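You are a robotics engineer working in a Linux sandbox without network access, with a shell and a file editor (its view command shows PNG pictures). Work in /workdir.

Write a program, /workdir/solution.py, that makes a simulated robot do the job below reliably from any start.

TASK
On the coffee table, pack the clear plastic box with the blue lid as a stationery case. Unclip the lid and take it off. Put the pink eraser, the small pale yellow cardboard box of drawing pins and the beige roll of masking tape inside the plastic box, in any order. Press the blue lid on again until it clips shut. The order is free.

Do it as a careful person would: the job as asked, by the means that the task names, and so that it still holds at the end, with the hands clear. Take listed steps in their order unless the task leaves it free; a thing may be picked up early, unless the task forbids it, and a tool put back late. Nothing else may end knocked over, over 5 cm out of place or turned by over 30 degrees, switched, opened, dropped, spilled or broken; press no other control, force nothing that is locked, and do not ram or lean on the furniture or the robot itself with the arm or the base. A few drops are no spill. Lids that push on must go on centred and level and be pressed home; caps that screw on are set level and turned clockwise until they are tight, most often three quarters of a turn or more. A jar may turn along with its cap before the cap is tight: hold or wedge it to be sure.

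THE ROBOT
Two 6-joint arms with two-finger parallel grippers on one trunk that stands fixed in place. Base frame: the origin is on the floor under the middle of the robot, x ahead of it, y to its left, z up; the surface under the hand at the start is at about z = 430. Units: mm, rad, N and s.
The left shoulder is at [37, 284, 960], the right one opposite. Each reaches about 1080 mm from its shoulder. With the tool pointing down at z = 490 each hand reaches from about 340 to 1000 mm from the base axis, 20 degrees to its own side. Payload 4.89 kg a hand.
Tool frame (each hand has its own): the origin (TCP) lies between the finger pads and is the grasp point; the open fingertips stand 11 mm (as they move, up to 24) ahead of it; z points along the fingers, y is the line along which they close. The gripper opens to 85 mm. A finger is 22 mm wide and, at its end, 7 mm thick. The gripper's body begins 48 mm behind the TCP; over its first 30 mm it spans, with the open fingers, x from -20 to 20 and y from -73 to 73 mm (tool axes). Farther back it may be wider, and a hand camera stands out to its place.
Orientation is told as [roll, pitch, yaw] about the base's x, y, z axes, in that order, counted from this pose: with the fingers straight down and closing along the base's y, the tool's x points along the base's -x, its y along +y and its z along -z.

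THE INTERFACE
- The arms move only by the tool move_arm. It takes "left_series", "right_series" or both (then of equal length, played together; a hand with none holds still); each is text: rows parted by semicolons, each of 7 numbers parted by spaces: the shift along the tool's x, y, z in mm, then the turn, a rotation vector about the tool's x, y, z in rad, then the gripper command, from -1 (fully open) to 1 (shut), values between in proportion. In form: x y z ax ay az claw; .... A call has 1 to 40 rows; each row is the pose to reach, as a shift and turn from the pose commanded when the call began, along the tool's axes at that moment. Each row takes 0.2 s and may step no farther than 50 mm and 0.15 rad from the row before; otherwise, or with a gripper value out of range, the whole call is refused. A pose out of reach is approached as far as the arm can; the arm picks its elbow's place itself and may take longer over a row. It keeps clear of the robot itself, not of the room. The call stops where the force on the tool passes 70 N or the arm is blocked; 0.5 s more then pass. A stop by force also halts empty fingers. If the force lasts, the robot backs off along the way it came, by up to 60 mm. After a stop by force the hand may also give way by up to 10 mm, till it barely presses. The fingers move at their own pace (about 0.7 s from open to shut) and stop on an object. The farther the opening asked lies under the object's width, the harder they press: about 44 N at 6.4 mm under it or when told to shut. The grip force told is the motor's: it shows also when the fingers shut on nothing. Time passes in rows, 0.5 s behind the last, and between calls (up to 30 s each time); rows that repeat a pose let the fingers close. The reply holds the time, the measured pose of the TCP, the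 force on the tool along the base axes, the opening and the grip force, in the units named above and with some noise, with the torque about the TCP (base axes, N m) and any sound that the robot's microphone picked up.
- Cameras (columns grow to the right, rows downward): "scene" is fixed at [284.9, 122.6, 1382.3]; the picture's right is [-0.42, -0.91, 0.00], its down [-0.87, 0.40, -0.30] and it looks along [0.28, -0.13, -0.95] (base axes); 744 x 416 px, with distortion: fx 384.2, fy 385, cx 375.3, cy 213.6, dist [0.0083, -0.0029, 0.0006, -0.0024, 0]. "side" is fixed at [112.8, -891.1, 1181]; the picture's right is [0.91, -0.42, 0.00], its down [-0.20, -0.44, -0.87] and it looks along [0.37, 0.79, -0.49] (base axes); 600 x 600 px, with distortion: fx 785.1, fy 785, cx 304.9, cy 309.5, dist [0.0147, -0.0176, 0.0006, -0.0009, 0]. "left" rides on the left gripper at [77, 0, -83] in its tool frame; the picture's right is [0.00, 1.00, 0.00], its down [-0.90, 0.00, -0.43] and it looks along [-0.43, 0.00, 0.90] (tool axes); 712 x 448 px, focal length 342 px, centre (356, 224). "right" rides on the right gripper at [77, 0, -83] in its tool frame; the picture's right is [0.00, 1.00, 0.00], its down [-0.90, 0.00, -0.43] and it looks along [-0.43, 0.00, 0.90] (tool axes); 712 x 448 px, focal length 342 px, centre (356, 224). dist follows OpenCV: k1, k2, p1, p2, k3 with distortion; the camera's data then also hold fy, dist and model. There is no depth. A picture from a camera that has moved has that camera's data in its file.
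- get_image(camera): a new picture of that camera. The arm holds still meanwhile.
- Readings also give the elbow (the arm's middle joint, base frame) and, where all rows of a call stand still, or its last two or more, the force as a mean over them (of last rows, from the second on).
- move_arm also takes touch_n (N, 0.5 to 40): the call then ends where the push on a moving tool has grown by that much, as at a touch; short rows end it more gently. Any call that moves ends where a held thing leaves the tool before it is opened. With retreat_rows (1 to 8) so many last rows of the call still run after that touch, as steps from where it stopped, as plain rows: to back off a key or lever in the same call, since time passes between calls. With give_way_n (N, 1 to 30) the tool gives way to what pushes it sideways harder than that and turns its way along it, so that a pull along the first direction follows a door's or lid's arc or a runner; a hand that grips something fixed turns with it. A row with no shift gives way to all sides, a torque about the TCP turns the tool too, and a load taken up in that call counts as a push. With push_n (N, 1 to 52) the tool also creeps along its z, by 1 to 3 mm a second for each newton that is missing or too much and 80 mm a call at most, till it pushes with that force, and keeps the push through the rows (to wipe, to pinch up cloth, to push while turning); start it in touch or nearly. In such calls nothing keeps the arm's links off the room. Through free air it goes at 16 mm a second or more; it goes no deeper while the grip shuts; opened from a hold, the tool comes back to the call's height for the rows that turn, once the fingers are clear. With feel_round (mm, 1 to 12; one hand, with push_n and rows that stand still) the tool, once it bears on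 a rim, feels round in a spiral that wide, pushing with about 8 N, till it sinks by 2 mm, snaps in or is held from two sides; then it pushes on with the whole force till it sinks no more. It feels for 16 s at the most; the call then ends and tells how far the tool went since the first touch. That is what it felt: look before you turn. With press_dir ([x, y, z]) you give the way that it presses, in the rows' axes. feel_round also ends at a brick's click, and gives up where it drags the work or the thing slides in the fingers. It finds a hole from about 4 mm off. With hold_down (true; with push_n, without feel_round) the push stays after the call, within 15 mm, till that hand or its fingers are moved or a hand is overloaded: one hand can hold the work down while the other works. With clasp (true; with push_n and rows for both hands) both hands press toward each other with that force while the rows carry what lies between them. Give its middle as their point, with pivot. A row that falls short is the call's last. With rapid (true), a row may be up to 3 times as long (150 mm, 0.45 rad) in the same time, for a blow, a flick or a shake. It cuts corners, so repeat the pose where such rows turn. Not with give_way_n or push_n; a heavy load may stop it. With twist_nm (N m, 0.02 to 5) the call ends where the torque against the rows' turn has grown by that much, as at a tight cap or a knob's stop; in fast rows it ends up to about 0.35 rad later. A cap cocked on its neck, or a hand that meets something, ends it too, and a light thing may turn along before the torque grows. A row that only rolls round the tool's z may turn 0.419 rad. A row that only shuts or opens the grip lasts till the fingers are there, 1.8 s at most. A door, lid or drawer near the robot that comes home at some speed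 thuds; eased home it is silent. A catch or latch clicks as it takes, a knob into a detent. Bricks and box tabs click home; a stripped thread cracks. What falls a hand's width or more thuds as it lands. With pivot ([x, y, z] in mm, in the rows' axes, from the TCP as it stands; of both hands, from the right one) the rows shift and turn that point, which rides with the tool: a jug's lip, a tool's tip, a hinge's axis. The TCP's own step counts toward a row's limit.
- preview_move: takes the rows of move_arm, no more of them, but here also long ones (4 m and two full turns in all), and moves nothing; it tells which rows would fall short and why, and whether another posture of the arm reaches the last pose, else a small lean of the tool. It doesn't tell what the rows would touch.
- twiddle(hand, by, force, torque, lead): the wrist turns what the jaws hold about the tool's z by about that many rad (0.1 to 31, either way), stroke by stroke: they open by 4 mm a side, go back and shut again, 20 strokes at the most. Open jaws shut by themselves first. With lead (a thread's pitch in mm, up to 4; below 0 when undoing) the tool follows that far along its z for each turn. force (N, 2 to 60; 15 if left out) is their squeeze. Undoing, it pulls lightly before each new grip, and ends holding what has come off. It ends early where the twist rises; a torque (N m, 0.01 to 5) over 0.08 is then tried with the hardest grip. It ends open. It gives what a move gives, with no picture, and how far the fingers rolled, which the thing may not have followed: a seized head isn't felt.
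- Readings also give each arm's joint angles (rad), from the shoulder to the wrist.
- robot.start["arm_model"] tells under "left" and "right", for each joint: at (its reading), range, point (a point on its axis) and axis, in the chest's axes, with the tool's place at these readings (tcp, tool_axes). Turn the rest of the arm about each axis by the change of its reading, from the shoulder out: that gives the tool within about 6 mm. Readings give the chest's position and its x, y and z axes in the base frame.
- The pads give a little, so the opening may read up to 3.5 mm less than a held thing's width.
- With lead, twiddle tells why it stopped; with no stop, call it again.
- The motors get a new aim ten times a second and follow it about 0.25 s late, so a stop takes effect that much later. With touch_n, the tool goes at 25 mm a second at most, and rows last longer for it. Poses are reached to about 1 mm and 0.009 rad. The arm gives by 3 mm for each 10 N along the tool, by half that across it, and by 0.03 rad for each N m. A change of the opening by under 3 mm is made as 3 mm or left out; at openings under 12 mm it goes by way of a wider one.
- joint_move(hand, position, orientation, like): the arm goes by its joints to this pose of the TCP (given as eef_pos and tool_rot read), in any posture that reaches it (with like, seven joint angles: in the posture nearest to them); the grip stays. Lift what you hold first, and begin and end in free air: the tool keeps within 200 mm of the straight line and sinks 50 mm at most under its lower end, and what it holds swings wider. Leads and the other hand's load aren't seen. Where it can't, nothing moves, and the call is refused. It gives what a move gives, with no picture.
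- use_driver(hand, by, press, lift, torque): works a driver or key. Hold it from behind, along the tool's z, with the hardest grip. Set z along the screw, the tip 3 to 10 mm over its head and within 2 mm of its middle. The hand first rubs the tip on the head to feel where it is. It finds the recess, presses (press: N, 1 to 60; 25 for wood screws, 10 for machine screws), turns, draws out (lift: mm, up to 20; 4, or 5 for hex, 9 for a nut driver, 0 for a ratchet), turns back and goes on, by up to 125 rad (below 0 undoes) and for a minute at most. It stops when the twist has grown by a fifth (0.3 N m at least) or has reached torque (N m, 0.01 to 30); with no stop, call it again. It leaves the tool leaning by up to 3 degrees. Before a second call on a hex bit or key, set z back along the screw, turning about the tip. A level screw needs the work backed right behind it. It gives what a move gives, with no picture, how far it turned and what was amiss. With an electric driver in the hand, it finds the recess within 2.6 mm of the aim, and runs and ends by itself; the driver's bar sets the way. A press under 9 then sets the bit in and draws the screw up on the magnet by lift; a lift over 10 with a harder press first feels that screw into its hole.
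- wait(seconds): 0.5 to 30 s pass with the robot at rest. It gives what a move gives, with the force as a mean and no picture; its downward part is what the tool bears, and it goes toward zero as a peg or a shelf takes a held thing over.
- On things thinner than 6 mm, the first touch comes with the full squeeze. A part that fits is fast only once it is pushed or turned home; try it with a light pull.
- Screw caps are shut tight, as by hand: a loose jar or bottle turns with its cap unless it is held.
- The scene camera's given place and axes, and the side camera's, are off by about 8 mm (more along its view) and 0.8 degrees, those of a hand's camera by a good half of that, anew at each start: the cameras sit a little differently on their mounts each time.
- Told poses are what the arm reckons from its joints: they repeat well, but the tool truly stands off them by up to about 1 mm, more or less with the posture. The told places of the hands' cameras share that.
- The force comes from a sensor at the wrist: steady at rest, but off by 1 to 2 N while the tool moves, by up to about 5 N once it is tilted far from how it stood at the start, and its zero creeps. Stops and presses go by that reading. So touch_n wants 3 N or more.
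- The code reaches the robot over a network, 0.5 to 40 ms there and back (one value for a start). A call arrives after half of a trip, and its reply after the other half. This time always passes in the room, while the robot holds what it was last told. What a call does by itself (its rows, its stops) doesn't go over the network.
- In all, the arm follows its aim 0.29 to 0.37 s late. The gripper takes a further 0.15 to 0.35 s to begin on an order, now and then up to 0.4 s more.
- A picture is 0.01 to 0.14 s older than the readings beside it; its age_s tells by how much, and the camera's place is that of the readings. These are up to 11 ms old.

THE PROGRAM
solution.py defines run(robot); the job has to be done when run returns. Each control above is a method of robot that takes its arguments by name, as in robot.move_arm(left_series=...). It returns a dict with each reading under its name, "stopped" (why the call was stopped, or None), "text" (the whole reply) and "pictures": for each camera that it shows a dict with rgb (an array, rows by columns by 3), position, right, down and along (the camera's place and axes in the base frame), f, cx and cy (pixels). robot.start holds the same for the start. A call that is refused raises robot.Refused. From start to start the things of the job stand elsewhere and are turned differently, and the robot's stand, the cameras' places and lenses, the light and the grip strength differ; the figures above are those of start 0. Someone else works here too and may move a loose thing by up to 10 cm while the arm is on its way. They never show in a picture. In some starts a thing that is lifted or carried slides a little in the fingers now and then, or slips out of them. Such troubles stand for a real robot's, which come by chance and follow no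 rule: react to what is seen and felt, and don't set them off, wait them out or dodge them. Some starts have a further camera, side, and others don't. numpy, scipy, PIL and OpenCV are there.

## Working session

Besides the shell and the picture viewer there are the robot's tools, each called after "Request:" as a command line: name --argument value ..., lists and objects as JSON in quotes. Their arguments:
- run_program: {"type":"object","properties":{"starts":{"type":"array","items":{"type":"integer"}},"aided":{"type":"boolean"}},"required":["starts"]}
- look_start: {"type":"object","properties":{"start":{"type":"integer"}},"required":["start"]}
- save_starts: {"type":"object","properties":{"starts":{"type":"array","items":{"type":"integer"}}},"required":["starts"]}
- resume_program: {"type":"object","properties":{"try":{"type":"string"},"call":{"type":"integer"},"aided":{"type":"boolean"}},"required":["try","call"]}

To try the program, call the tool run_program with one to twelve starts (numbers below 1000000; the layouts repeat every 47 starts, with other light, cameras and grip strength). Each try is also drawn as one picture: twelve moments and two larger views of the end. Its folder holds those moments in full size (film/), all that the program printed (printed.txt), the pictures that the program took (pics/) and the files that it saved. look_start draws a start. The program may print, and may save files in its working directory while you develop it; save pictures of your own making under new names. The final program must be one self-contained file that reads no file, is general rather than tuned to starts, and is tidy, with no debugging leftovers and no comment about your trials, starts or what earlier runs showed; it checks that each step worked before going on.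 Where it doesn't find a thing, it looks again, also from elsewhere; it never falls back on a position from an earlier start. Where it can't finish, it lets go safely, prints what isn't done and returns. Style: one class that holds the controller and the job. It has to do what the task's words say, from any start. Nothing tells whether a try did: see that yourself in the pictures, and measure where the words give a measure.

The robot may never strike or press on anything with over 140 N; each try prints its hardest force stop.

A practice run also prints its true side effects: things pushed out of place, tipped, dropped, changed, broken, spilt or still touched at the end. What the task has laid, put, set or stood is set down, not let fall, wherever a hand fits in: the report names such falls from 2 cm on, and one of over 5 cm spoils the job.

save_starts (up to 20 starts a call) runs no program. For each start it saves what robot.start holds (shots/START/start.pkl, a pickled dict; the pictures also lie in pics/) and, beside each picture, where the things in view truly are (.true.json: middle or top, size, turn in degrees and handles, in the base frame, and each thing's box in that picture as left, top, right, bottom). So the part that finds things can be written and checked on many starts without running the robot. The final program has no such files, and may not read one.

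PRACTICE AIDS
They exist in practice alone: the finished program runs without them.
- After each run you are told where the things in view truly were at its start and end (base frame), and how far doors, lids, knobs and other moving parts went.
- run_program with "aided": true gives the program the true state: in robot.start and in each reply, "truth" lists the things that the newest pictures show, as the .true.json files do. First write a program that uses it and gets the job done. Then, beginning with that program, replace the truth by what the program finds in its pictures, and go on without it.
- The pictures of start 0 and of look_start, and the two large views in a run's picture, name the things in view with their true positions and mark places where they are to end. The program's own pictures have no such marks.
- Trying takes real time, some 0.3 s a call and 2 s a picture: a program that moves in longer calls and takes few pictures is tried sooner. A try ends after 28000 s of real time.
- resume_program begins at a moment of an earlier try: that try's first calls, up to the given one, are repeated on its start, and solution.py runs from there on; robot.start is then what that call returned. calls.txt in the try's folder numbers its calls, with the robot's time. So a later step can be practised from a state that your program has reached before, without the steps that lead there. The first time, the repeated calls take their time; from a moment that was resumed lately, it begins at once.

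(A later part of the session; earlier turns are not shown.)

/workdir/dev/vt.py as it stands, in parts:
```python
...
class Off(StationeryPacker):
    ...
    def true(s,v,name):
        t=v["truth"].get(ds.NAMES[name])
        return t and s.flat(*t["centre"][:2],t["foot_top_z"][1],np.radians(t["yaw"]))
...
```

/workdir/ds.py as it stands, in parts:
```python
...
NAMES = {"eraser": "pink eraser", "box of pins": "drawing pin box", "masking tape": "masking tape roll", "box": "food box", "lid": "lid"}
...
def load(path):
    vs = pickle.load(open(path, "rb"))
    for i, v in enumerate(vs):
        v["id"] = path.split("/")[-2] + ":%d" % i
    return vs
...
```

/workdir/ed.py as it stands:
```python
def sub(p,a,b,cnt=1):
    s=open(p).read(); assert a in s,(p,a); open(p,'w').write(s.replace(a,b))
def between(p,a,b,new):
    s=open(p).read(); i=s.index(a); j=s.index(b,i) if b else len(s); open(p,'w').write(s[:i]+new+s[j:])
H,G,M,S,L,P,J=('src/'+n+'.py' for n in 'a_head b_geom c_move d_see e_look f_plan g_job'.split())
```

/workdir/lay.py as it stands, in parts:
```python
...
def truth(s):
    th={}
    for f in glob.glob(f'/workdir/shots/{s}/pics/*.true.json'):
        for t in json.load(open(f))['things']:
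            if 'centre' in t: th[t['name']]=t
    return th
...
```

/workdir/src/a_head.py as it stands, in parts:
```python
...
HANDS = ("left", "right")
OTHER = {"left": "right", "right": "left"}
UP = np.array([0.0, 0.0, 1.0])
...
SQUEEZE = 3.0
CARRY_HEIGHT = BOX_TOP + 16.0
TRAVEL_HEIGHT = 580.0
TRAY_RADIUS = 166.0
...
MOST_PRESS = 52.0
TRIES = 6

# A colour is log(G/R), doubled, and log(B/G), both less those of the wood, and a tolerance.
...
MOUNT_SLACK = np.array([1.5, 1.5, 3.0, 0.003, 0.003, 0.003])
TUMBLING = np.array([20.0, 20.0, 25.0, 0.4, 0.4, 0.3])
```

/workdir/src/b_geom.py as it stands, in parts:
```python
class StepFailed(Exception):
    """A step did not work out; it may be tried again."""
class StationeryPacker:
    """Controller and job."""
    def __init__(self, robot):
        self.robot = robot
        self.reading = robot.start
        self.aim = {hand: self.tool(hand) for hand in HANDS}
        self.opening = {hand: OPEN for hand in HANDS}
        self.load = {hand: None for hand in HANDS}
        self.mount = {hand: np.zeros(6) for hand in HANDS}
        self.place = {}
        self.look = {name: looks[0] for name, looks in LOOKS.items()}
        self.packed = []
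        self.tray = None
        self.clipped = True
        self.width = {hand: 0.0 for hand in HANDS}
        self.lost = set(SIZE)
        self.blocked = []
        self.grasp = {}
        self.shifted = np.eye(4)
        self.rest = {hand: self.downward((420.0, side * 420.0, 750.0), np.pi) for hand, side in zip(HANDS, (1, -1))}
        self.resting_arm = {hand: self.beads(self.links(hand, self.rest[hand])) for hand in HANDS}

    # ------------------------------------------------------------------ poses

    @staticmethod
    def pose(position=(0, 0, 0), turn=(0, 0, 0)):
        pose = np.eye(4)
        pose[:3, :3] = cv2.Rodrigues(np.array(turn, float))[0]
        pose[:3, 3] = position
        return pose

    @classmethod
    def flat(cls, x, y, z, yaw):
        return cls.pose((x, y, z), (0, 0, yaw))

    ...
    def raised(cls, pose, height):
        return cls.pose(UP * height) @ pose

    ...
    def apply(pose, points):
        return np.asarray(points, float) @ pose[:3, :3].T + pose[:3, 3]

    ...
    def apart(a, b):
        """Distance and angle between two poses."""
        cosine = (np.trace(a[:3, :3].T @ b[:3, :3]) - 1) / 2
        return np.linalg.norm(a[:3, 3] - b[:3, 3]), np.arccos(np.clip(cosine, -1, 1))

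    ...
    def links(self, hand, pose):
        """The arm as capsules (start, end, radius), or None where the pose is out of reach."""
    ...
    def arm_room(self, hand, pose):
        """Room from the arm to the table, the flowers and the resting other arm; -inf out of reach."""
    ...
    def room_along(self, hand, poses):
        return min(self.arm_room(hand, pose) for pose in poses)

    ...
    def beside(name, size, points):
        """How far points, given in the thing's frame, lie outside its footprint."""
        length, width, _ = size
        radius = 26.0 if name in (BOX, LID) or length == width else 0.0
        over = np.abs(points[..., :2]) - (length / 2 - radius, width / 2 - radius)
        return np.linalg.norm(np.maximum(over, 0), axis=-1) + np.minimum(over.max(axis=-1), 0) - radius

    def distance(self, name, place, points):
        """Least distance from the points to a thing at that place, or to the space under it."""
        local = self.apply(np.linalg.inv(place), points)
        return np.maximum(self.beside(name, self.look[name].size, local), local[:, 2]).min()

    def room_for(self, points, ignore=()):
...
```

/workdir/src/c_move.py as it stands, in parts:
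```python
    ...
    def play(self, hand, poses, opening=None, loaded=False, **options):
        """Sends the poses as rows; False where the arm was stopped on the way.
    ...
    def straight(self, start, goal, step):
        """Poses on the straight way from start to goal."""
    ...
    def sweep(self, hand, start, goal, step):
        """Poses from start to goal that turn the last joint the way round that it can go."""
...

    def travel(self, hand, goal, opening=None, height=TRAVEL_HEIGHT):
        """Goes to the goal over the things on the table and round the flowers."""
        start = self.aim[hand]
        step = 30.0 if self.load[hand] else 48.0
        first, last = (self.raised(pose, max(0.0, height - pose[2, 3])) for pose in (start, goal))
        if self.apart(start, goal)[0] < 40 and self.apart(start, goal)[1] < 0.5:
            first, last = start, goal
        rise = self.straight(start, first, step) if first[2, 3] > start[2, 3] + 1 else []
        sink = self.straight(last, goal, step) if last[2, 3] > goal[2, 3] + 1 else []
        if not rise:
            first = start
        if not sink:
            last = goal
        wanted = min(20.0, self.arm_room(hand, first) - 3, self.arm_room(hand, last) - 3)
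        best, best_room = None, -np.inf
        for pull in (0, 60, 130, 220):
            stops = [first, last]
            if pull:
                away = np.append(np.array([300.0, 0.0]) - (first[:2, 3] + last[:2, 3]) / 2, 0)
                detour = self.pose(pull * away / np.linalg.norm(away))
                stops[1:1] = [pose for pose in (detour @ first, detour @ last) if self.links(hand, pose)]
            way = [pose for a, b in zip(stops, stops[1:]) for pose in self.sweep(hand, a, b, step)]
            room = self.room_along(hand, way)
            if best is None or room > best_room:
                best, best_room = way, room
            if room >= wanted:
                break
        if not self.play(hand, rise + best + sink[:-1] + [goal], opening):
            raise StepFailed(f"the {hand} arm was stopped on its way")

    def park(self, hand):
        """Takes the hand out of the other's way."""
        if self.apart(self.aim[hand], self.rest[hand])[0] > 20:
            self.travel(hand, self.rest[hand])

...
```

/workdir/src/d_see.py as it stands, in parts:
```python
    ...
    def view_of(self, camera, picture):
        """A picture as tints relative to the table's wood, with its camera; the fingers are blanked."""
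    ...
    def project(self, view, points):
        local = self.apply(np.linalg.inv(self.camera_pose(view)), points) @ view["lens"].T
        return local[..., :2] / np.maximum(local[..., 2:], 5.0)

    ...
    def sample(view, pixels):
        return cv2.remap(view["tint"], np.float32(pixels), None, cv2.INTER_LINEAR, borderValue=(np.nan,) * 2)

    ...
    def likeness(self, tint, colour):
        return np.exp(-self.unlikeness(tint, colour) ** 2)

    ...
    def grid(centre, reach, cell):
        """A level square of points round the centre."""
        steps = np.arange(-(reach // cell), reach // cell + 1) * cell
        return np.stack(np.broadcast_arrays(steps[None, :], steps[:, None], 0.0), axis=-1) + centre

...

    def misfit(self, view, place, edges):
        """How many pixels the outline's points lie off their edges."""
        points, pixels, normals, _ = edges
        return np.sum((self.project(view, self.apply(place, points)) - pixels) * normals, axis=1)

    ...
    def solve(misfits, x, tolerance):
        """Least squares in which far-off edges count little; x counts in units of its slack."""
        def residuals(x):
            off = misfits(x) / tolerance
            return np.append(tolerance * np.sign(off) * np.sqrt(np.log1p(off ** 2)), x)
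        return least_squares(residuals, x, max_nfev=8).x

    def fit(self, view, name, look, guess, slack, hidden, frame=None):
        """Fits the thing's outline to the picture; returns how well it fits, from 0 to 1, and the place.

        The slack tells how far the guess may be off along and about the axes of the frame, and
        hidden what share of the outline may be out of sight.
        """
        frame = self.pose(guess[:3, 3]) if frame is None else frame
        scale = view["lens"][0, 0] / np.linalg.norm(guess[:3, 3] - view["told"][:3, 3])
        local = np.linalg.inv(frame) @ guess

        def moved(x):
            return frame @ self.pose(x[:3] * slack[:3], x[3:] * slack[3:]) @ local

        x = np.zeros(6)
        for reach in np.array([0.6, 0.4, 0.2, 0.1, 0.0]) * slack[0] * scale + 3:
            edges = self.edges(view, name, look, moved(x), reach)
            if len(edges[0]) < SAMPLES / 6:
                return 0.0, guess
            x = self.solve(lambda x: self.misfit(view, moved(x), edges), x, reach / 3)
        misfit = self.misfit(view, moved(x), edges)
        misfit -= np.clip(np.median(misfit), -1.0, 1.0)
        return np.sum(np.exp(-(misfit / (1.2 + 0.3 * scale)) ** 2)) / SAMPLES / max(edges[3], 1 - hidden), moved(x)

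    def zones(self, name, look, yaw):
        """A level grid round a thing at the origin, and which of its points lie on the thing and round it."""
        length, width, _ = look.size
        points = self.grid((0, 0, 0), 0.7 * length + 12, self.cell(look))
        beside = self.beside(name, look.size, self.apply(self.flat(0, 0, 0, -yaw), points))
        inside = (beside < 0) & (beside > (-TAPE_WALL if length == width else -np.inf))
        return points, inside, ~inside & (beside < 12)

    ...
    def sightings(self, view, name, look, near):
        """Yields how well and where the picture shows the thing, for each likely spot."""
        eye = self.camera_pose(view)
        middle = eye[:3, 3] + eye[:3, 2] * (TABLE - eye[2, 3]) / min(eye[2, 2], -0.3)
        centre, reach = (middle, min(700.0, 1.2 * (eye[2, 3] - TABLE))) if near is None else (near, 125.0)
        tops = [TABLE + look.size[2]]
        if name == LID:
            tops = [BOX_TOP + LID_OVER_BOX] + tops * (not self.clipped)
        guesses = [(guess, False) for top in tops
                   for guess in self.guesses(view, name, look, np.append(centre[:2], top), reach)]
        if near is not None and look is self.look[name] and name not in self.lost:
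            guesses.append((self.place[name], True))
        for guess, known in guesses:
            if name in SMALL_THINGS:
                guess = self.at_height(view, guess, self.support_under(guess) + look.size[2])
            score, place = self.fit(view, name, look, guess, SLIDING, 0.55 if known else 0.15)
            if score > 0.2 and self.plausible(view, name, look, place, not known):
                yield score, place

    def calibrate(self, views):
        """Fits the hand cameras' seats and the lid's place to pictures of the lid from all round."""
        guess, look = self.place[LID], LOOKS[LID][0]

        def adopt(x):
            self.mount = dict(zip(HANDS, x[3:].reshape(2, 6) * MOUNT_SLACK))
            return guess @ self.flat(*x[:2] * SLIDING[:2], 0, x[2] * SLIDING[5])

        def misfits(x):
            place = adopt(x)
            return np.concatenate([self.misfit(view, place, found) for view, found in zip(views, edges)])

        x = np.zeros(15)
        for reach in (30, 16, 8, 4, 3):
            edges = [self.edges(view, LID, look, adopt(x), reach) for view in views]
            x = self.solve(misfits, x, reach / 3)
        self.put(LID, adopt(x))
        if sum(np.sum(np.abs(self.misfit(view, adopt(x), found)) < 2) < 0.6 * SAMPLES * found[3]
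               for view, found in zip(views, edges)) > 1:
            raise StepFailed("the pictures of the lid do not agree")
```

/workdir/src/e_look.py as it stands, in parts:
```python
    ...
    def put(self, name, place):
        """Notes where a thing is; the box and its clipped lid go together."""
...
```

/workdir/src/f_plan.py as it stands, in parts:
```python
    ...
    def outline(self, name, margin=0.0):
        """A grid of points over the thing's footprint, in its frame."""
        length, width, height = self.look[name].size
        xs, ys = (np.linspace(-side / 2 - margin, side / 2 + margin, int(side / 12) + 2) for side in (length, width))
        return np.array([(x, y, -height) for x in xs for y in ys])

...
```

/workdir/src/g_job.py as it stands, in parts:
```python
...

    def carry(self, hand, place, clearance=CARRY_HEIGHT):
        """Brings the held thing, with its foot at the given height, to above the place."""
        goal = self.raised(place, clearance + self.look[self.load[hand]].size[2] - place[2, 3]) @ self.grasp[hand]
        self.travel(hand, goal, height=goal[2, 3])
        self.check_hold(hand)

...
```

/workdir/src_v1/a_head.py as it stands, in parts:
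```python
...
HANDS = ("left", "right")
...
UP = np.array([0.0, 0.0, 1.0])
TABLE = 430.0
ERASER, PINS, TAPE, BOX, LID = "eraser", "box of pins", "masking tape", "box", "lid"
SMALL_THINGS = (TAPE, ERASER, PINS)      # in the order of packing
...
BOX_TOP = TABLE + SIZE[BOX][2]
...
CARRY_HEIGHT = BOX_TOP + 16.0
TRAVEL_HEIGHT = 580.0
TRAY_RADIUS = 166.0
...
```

View /workdir/v/m.png

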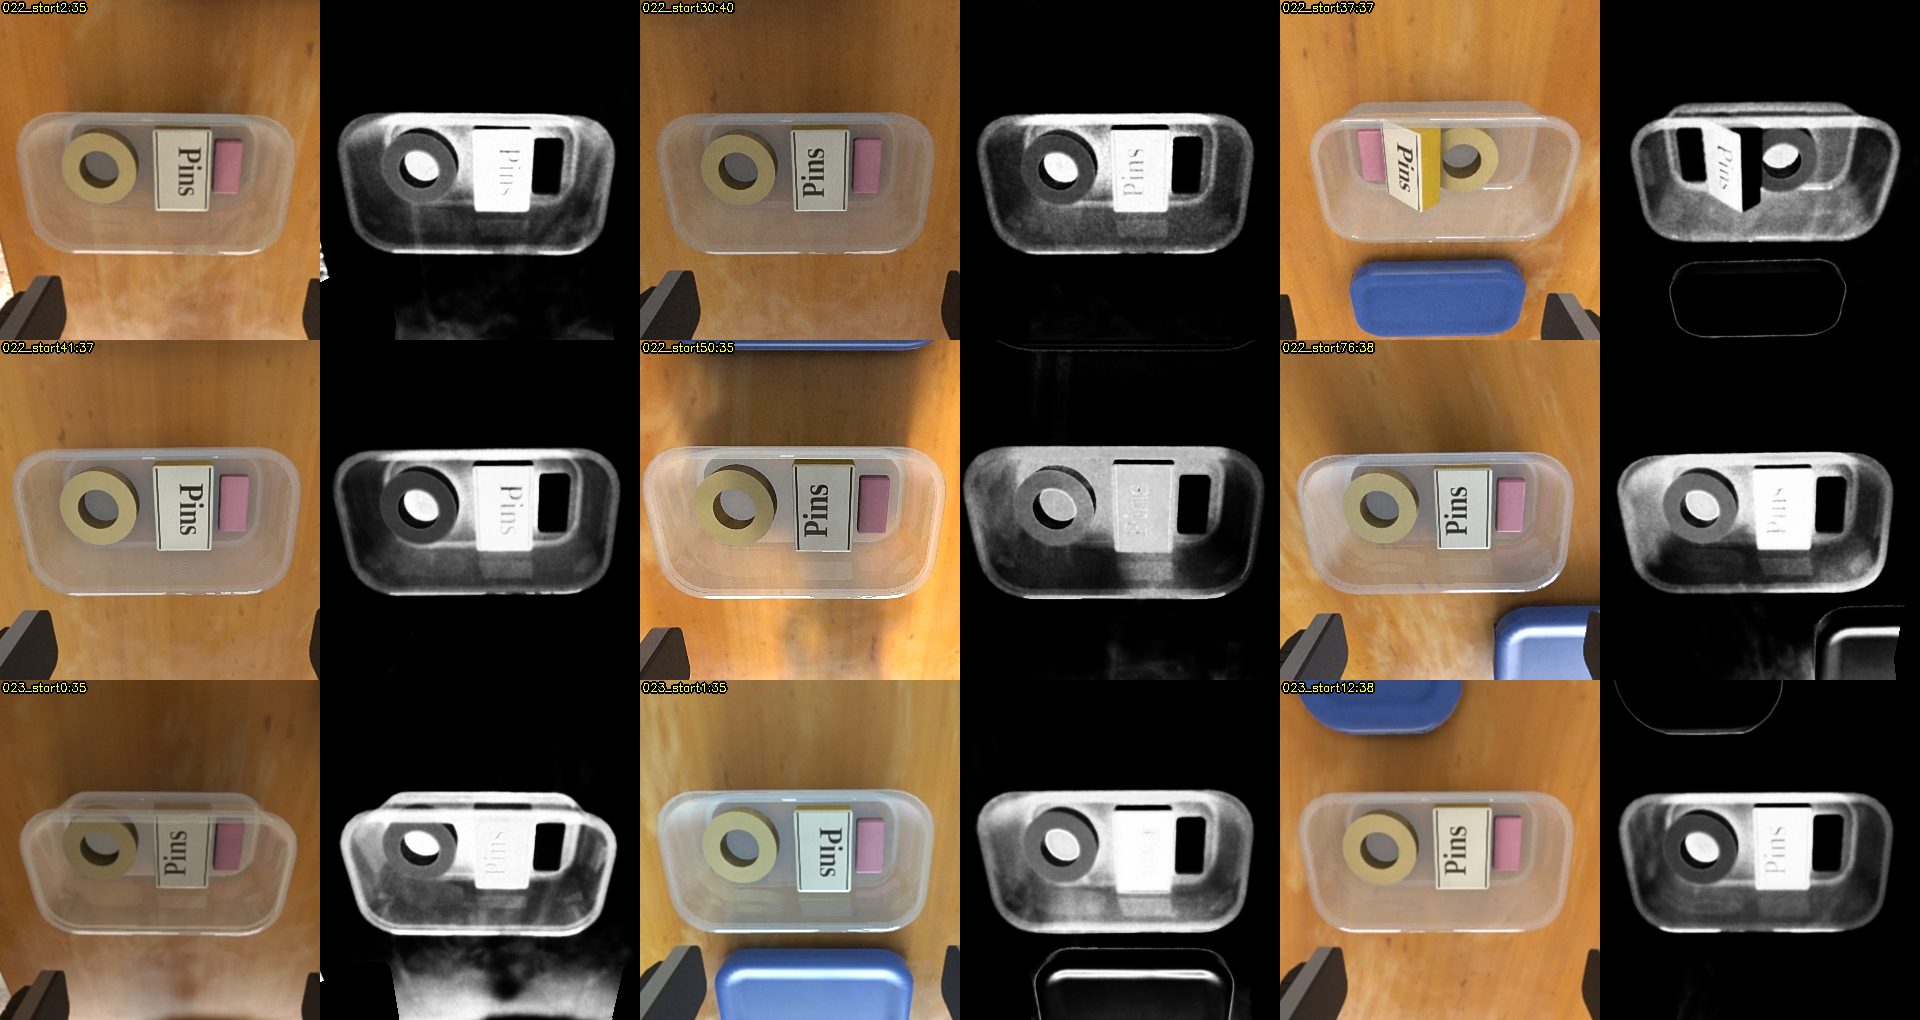

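```bash
cd /workdir && cp -r src src_v2 && python - <<'E'
from ed import *
# ---- head
sub(H,'''CARRY_HEIGHT = BOX_TOP + 16.0
''','''CARRY_HEIGHTS = (BOX_TOP + 14.0, TABLE + 40.0)      # of a held thing's foot: near the box and elsewhere
''')
sub(H,"TRIES = 6\n","TRIES = 8\n")
sub(H,'''OTHER = {''','''CAMERAS = ("scene", *HANDS)
OTHER = {''')
sub(H,'''TUMBLING = np.array([20.0, 20.0, 25.0, 0.4, 0.4, 0.3])
''','''TUMBLING = np.array([20.0, 20.0, 25.0, 0.4, 0.4, 0.3])
IN_PINCH = np.array([8.0, 1.0, 2.0, 0.02, 0.2, 0.02])
SURE, LIKELY = 0.58, 0.4      # the fit asked for anywhere, and where a thing is expected
MAP_MIDDLE, MAP_REACH, MAP_CELL = np.array([750.0, 0.0, TABLE]), 800.0, 4.0
''')
sub(H,'''        self.tray = None
''','''        self.tray = None
        self.table = None
''')
sub(H,'''        self.mount = {hand: np.zeros(6) for hand in HANDS}
''','''        self.mount = {hand: np.zeros(6) for hand in HANDS}
        self.calibrated = False
''')
# ---- geometry
sub(G,'''        local = self.apply(np.linalg.inv(place), points)
        return np.maximum(self.beside(name, self.look[name].size, local), local[:, 2]).min()
''','''        size, local = self.look[name].size, self.apply(np.linalg.inv(place), points)
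        above = local[:, 2] if place[2, 2] > 0 else -local[:, 2] - size[2]
        return np.maximum(self.beside(name, size, local), above).min()
''')
# ---- motion
between(M,"    def travel(self","    def park(",'''    def route(self, hand, first, last, step):
        """The most direct way that keeps the arm clear of the flowers and the other arm."""
        wanted = min(20.0, self.arm_room(hand, first) - 3, self.arm_room(hand, last) - 3)
        best, best_room = None, -np.inf
        for pull in (0, 30, 60, 130, 220):
            stops = [first, last]
            if pull:
                away = np.append(np.array([300.0, 0.0]) - (first[:2, 3] + last[:2, 3]) / 2, 0)
                detour = self.pose(pull * away / np.linalg.norm(away))
                stops[1:1] = [pose for pose in (detour @ first, detour @ last) if self.links(hand, pose)]
            way = [pose for a, b in zip(stops, stops[1:]) for pose in self.sweep(hand, a, b, step)]
            room = self.room_along(hand, way)
            if best is None or room > best_room:
                best, best_room = way, room
            if room >= wanted:
                break
        return best

    def travel(self, hand, goal, opening=None):
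        """Takes an empty hand to the goal, over the things on the table."""
        start, step = self.aim[hand], 48.0
        distance, angle = self.apart(start, goal)
        height = 0.0 if distance < 40 and angle < 0.5 else TRAVEL_HEIGHT
        first, last = (self.raised(pose, max(0.0, height - pose[2, 3])) for pose in (start, goal))
        way = self.straight(start, first, step) + self.route(hand, first, last, step) + self.straight(last, goal, step)
        if not self.play(hand, way, opening):
            raise StepFailed(f"the {hand} arm was stopped on its way")

''')
# ---- vision
between(S,"    def fit(self","    def zones(",'''    def fit(self, views, name, look, guess, slack, hidden, frame=None):
        """Fits the thing's outline to the pictures; returns how well it fits, from 0 to 1, and the place.

        The slack tells how far the guess may be off along and about the axes of the frame, and
        hidden what share of the outline may be out of sight.
        """
        frame = self.pose(guess[:3, 3]) if frame is None else frame
        scale = views[0]["lens"][0, 0] / np.linalg.norm(guess[:3, 3] - views[0]["told"][:3, 3])
        local = np.linalg.inv(frame) @ guess

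        def moved(x):
            return frame @ self.pose(x[:3] * slack[:3], x[3:] * slack[3:]) @ local

        x = np.zeros(6)
        for reach in np.array([0.6, 0.4, 0.2, 0.1, 0.0]) * slack[0] * scale + 3:
            edges = [self.edges(view, name, look, moved(x), reach) for view in views]
            if max(len(found[0]) for found in edges) < SAMPLES / 6:
                return 0.0, guess
            x = self.solve(lambda x: self.misfit(views, moved(x), edges), x, reach / 3)
        misfit = self.misfit(views, moved(x), edges)
        misfit -= np.clip(np.median(misfit), -1.0, 1.0)
        in_sight = sum(max(found[3], 1 - hidden) for found in edges)
        return np.sum(np.exp(-(misfit / (1.2 + 0.3 * scale)) ** 2)) / SAMPLES / in_sight, moved(x)

''')
between(S,"    def misfit(self","    @staticmethod\n    def solve",'''    def misfit(self, views, place, edges):
        """How many pixels the outline's points lie off their edges."""
        return np.concatenate([np.sum((self.project(view, self.apply(place, points)) - pixels) * normals, axis=1)
                               for view, (points, pixels, normals, _) in zip(views, edges)])

''')
sub(S,"self.fit(view, name, look, guess, SLIDING,","self.fit([view], name, look, guess, SLIDING,")
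between(S,"    def calibrate(self",None,'''    def calibrate(self, views):
        """Fits the hand cameras' seats and the lid's place to pictures of the lid from all round."""
        guess, look = self.place[LID], LOOKS[LID][0]

        def adopt(x):
            self.mount = dict(zip(HANDS, x[3:].reshape(2, 6) * MOUNT_SLACK))
            return guess @ self.flat(*x[:2] * SLIDING[:2], 0, x[2] * SLIDING[5])

        x = np.zeros(15)
        for reach in (30, 16, 8, 4, 3):
            edges = [self.edges(view, LID, look, adopt(x), reach) for view in views]
            x = self.solve(lambda x: self.misfit(views, adopt(x), edges), x, reach / 3)
        self.put(LID, adopt(x))
        if sum(np.sum(np.abs(self.misfit([view], self.place[LID], [found])) < 2) < 0.6 * SAMPLES * found[3]
               for view, found in zip(views, edges)) > 0.3 * len(views):
            self.mount = {hand: np.zeros(6) for hand in HANDS}
            raise StepFailed("the pictures of the lid do not agree")

    def wood_votes(self, views, height):
        """A level grid at that height, how many pictures show wood at each point and how many show it at all."""
        points = self.grid(MAP_MIDDLE + UP * height, MAP_REACH, MAP_CELL)
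        wood = np.array([self.likeness(self.sample(view, self.project(view, points)), WOODEN) for view in views])
        return points, np.sum(wood > 0.3, axis=0), np.isfinite(wood).sum(axis=0)

    def find_tray(self, views):
        """The tray with the flowers is a round hole in the wood."""
        points, wood, seen = self.wood_votes(views, 20.0)
        beyond = np.linalg.norm(self.grid((0, 0, 0), TRAY_RADIUS + 20, MAP_CELL), axis=-1) - TRAY_RADIUS

        def mean(values, low, high):
            zone = (low < beyond) & (beyond < high)
            return cv2.filter2D(np.float32(values), -1, np.float32(zone / zone.sum()), borderType=cv2.BORDER_CONSTANT)

        sign = np.where(wood, 0.5, -0.5) * (seen > 0)
        score = mean(sign, 0, 20) - mean(sign, -20, 0) - mean(wood > 0, -np.inf, -20)
        if score.max() > 0.28:
            self.tray = points[np.unravel_index(score.argmax(), score.shape)][:2]

    def find_table(self, views):
        """Maps how far each point of the wood round the box lies from its edge."""
        _, wood, seen = self.wood_votes(views, 0.0)
        wood = cv2.morphologyEx(np.uint8(wood > 0.6 * seen), cv2.MORPH_OPEN, np.ones((3, 3)))
        table = np.zeros_like(wood)
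        contours = cv2.findContours(wood, cv2.RETR_EXTERNAL, cv2.CHAIN_APPROX_SIMPLE)[0]
        cv2.drawContours(table, [max(contours, key=cv2.contourArea)], 0, 1, cv2.FILLED)
        cv2.fillConvexPoly(table, cv2.convexHull(self.cells(self.apply(self.place[BOX], self.outline(BOX, 45.0)))), 1)
        self.table = MAP_CELL * cv2.distanceTransform(table, cv2.DIST_L2, 5)

    @staticmethod
    def cells(points):
        return np.int32(np.clip(points[:, :2] - MAP_MIDDLE[:2] + MAP_REACH, 0, 2 * MAP_REACH) / MAP_CELL + 0.5)

    def edge_room(self, points):
        """Least distance from the points to the table's edge."""
        columns, rows = self.cells(points).T
        return self.table[rows, columns].min()
''')
E
cat > dev/v8.py <<'E'
exec(open('/workdir/dev/vt.py').read())
from lay import truth
R_=collections.defaultdict(list)
for s in range(60):
    st=start(s)
    class R: start=st
    j=StationeryPacker(R)
    views=[j.view_of(c,st["pictures"][c]) for c in CAMERAS]; j.find_tray(views)
    import json
    seen={t["name"] for t in json.load(open(f"shots/{s}/pics/000_scene.true.json"))["things"]}
    for n in SMALL_THINGS:
        t=truth(s)[ds.NAMES[n]]
        f=sorted([(sc,np.linalg.norm(p[:2,3]-t["centre"][:2])) for sc,p in j.sightings(views[0],n,LOOKS[n][0],None)],reverse=True)
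        rank=[i for i,e in enumerate(f) if e[1]<35]
        R_[n].append((s,rank[0] if rank else -1,round(float(f[rank[0]][0]),2) if rank else 0,len(f),ds.NAMES[n] in seen))
for n,r in R_.items():
    print(n,collections.Counter(e[1] for e in r),np.percentile([e[2] for e in r],[10,50])*100,np.mean([e[3] for e in r]),[e for e in r if e[1]!=0])
E
python dev/v8.py
```

```text
Traceback (most recent call last):
  File "<stdin>", line 15, in <module>
  File "/workdir/ed.py", line 2, in sub
    s=open(p).read(); assert a in s,(p,a); open(p,'w').write(s.replace(a,b))
                             ^^^^^^
AssertionError: ('src/a_head.py', '        self.tray = None\n')
Traceback (most recent call last):
  File "/workdir/dev/v8.py", line 1, in <module>
    exec(open('/workdir/dev/vt.py').read())
    ~~~~^^^^^^^^^^^^^^^^^^^^^^^^^^^^^^^^^^^
  File "<string>", line 4, in <module>
  File "<string>", line 70, in <module>
  File "<string>", line 914, in StationeryPacker
NameError: name 'CARRY_HEIGHT' is not defined. Did you mean: 'CARRY_HEIGHTS'?
```

```bash
cd /workdir && ls -t /tmp/bash_jobs.$UID/ | head -3; ls -la /tmp/bash_jobs.$UID/$(ls -t /tmp/bash_jobs.$UID/ | sed -n 2p)
```

```text
0f9ac52dc587
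20435bd9ed1f
total 24
drwx------ 2 agent agent 4096 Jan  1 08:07 .
drwx------ 4 agent agent 4096 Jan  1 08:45 ..
-rw-r--r-- 1 agent agent    5 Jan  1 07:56 pid
-rw-r--r-- 1 agent agent    2 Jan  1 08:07 rc
-rw-r--r-- 1 agent agent    0 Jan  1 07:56 stderr
-rw-r--r-- 1 agent agent 2838 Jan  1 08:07 stdout
-rw-r--r-- 1 agent agent  312 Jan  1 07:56 waiter
```

```bash
cd /workdir && cat > /tmp/e1.py <<'E'
from ed import *
sub(G,'''        self.tray = None
''','''        self.tray = None
        self.table = None
        self.calibrated = False
''')
sub(G,'''        local = self.apply(np.linalg.inv(place), points)
        return np.maximum(self.beside(name, self.look[name].size, local), local[:, 2]).min()
''','''        size, local = self.look[name].size, self.apply(np.linalg.inv(place), points)
        above = local[:, 2] if place[2, 2] > 0 else -local[:, 2] - size[2]
        return np.maximum(self.beside(name, size, local), above).min()
''')
between(M,"    def travel(self","    def park(",'''    def route(self, hand, first, last, step):
        """The most direct way that keeps the arm clear of the flowers and the other arm."""
        wanted = min(20.0, self.arm_room(hand, first) - 3, self.arm_room(hand, last) - 3)
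        best, best_room = None, -np.inf
        for pull in (0, 30, 60, 130, 220):
            stops = [first, last]
            if pull:
                away = np.append(np.array([300.0, 0.0]) - (first[:2, 3] + last[:2, 3]) / 2, 0)
                detour = self.pose(pull * away / np.linalg.norm(away))
                stops[1:1] = [pose for pose in (detour @ first, detour @ last) if self.links(hand, pose)]
            way = [pose for a, b in zip(stops, stops[1:]) for pose in self.sweep(hand, a, b, step)]
            room = self.room_along(hand, way)
            if best is None or room > best_room:
                best, best_room = way, room
            if room >= wanted:
                break
        return best

    def travel(self, hand, goal, opening=None):
        """Takes an empty hand to the goal, over the things on the table."""
        start, step = self.aim[hand], 48.0
        distance, angle = self.apart(start, goal)
        height = 0.0 if distance < 40 and angle < 0.5 else TRAVEL_HEIGHT
        first, last = (self.raised(pose, max(0.0, height - pose[2, 3])) for pose in (start, goal))
        way = self.straight(start, first, step) + self.route(hand, first, last, step) + self.straight(last, goal, step)
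        if not self.play(hand, way, opening):
            raise StepFailed(f"the {hand} arm was stopped on its way")

''')
between(S,"    def fit(self","    def zones(",'''    def fit(self, views, name, look, guess, slack, hidden, frame=None):
        """Fits the thing's outline to the pictures; returns how well it fits, from 0 to 1, and the place.

        The slack tells how far the guess may be off along and about the axes of the frame, and
        hidden what share of the outline may be out of sight.
        """
        frame = self.pose(guess[:3, 3]) if frame is None else frame
        scale = views[0]["lens"][0, 0] / np.linalg.norm(guess[:3, 3] - views[0]["told"][:3, 3])
        local = np.linalg.inv(frame) @ guess

        def moved(x):
            return frame @ self.pose(x[:3] * slack[:3], x[3:] * slack[3:]) @ local

        x = np.zeros(6)
        for reach in np.array([0.6, 0.4, 0.2, 0.1, 0.0]) * slack[0] * scale + 3:
            edges = [self.edges(view, name, look, moved(x), reach) for view in views]
            if max(len(found[0]) for found in edges) < SAMPLES / 6:
                return 0.0, guess
            x = self.solve(lambda x: self.misfit(views, moved(x), edges), x, reach / 3)
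        misfit = self.misfit(views, moved(x), edges)
        misfit -= np.clip(np.median(misfit), -1.0, 1.0)
        in_sight = sum(max(found[3], 1 - hidden) for found in edges)
        return np.sum(np.exp(-(misfit / (1.2 + 0.3 * scale)) ** 2)) / SAMPLES / in_sight, moved(x)

''')
between(S,"    def misfit(self","    @staticmethod\n    def solve",'''    def misfit(self, views, place, edges):
        """How many pixels the outline's points lie off their edges."""
        return np.concatenate([np.sum((self.project(view, self.apply(place, points)) - pixels) * normals, axis=1)
                               for view, (points, pixels, normals, _) in zip(views, edges)])

''')
sub(S,"self.fit(view, name, look, guess, SLIDING,","self.fit([view], name, look, guess, SLIDING,")
between(S,"    def calibrate(self",None,'''    def calibrate(self, views):
        """Fits the hand cameras' seats and the lid's place to pictures of the lid from all round."""
        guess, look = self.place[LID], LOOKS[LID][0]

        def adopt(x):
            self.mount = dict(zip(HANDS, x[3:].reshape(2, 6) * MOUNT_SLACK))
            return guess @ self.flat(*x[:2] * SLIDING[:2], 0, x[2] * SLIDING[5])

        x = np.zeros(15)
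        for reach in (30, 16, 8, 4, 3):
            edges = [self.edges(view, LID, look, adopt(x), reach) for view in views]
            x = self.solve(lambda x: self.misfit(views, adopt(x), edges), x, reach / 3)
        self.put(LID, adopt(x))
        if sum(np.sum(np.abs(self.misfit([view], self.place[LID], [found])) < 2) < 0.6 * SAMPLES * found[3]
               for view, found in zip(views, edges)) > 0.3 * len(views):
            self.mount = {hand: np.zeros(6) for hand in HANDS}
            raise StepFailed("the pictures of the lid do not agree")

    def wood_votes(self, views, height):
        """A level grid at that height, how many pictures show wood at each point and how many show it at all."""
        points = self.grid(MAP_MIDDLE + UP * height, MAP_REACH, MAP_CELL)
        wood = np.array([self.likeness(self.sample(view, self.project(view, points)), WOODEN) for view in views])
        return points, np.sum(wood > 0.3, axis=0), np.isfinite(wood).sum(axis=0)

    def find_tray(self, views):
        """The tray with the flowers is a round hole in the wood."""
        points, wood, seen = self.wood_votes(views, 20.0)
        beyond = np.linalg.norm(self.grid((0, 0, 0), TRAY_RADIUS + 20, MAP_CELL), axis=-1) - TRAY_RADIUS

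        def mean(values, low, high):
            zone = (low < beyond) & (beyond < high)
            return cv2.filter2D(np.float32(values), -1, np.float32(zone / zone.sum()), borderType=cv2.BORDER_CONSTANT)

        sign = np.where(wood, 0.5, -0.5) * (seen > 0)
        score = mean(sign, 0, 20) - mean(sign, -20, 0) - mean(wood > 0, -np.inf, -20)
        if score.max() > 0.28:
            self.tray = points[np.unravel_index(score.argmax(), score.shape)][:2]

    def find_table(self, views):
        """Maps how far each point of the wood round the box lies from its edge."""
        _, wood, seen = self.wood_votes(views, 0.0)
        wood = cv2.morphologyEx(np.uint8(wood > 0.6 * seen), cv2.MORPH_OPEN, np.ones((3, 3)))
        table = np.zeros_like(wood)
        contours = cv2.findContours(wood, cv2.RETR_EXTERNAL, cv2.CHAIN_APPROX_SIMPLE)[0]
        cv2.drawContours(table, [max(contours, key=cv2.contourArea)], 0, 1, cv2.FILLED)
        cv2.fillConvexPoly(table, cv2.convexHull(self.cells(self.apply(self.place[BOX], self.outline(BOX, 45.0)))), 1)
        self.table = MAP_CELL * cv2.distanceTransform(table, cv2.DIST_L2, 5)

    @staticmethod
    def cells(points):
        return np.int32(np.clip(points[:, :2] - MAP_MIDDLE[:2] + MAP_REACH, 0, 2 * MAP_REACH) / MAP_CELL + 0.5)

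    def edge_room(self, points):
        """Least distance from the points to the table's edge."""
        columns, rows = self.cells(points).T
        return self.table[rows, columns].min()
''')
sub(J,"clearance=CARRY_HEIGHT","clearance=0")
E
PYTHONPATH=. python /tmp/e1.py && python dev/v8.py
```

```text
masking tape Counter({0: 60}) [80.8 96. ] 1.6833333333333333 []
eraser Counter({0: 60}) [90.9 96. ] 1.15 []
box of pins Counter({0: 60}) [95.9 98. ] 2.5833333333333335 []
```

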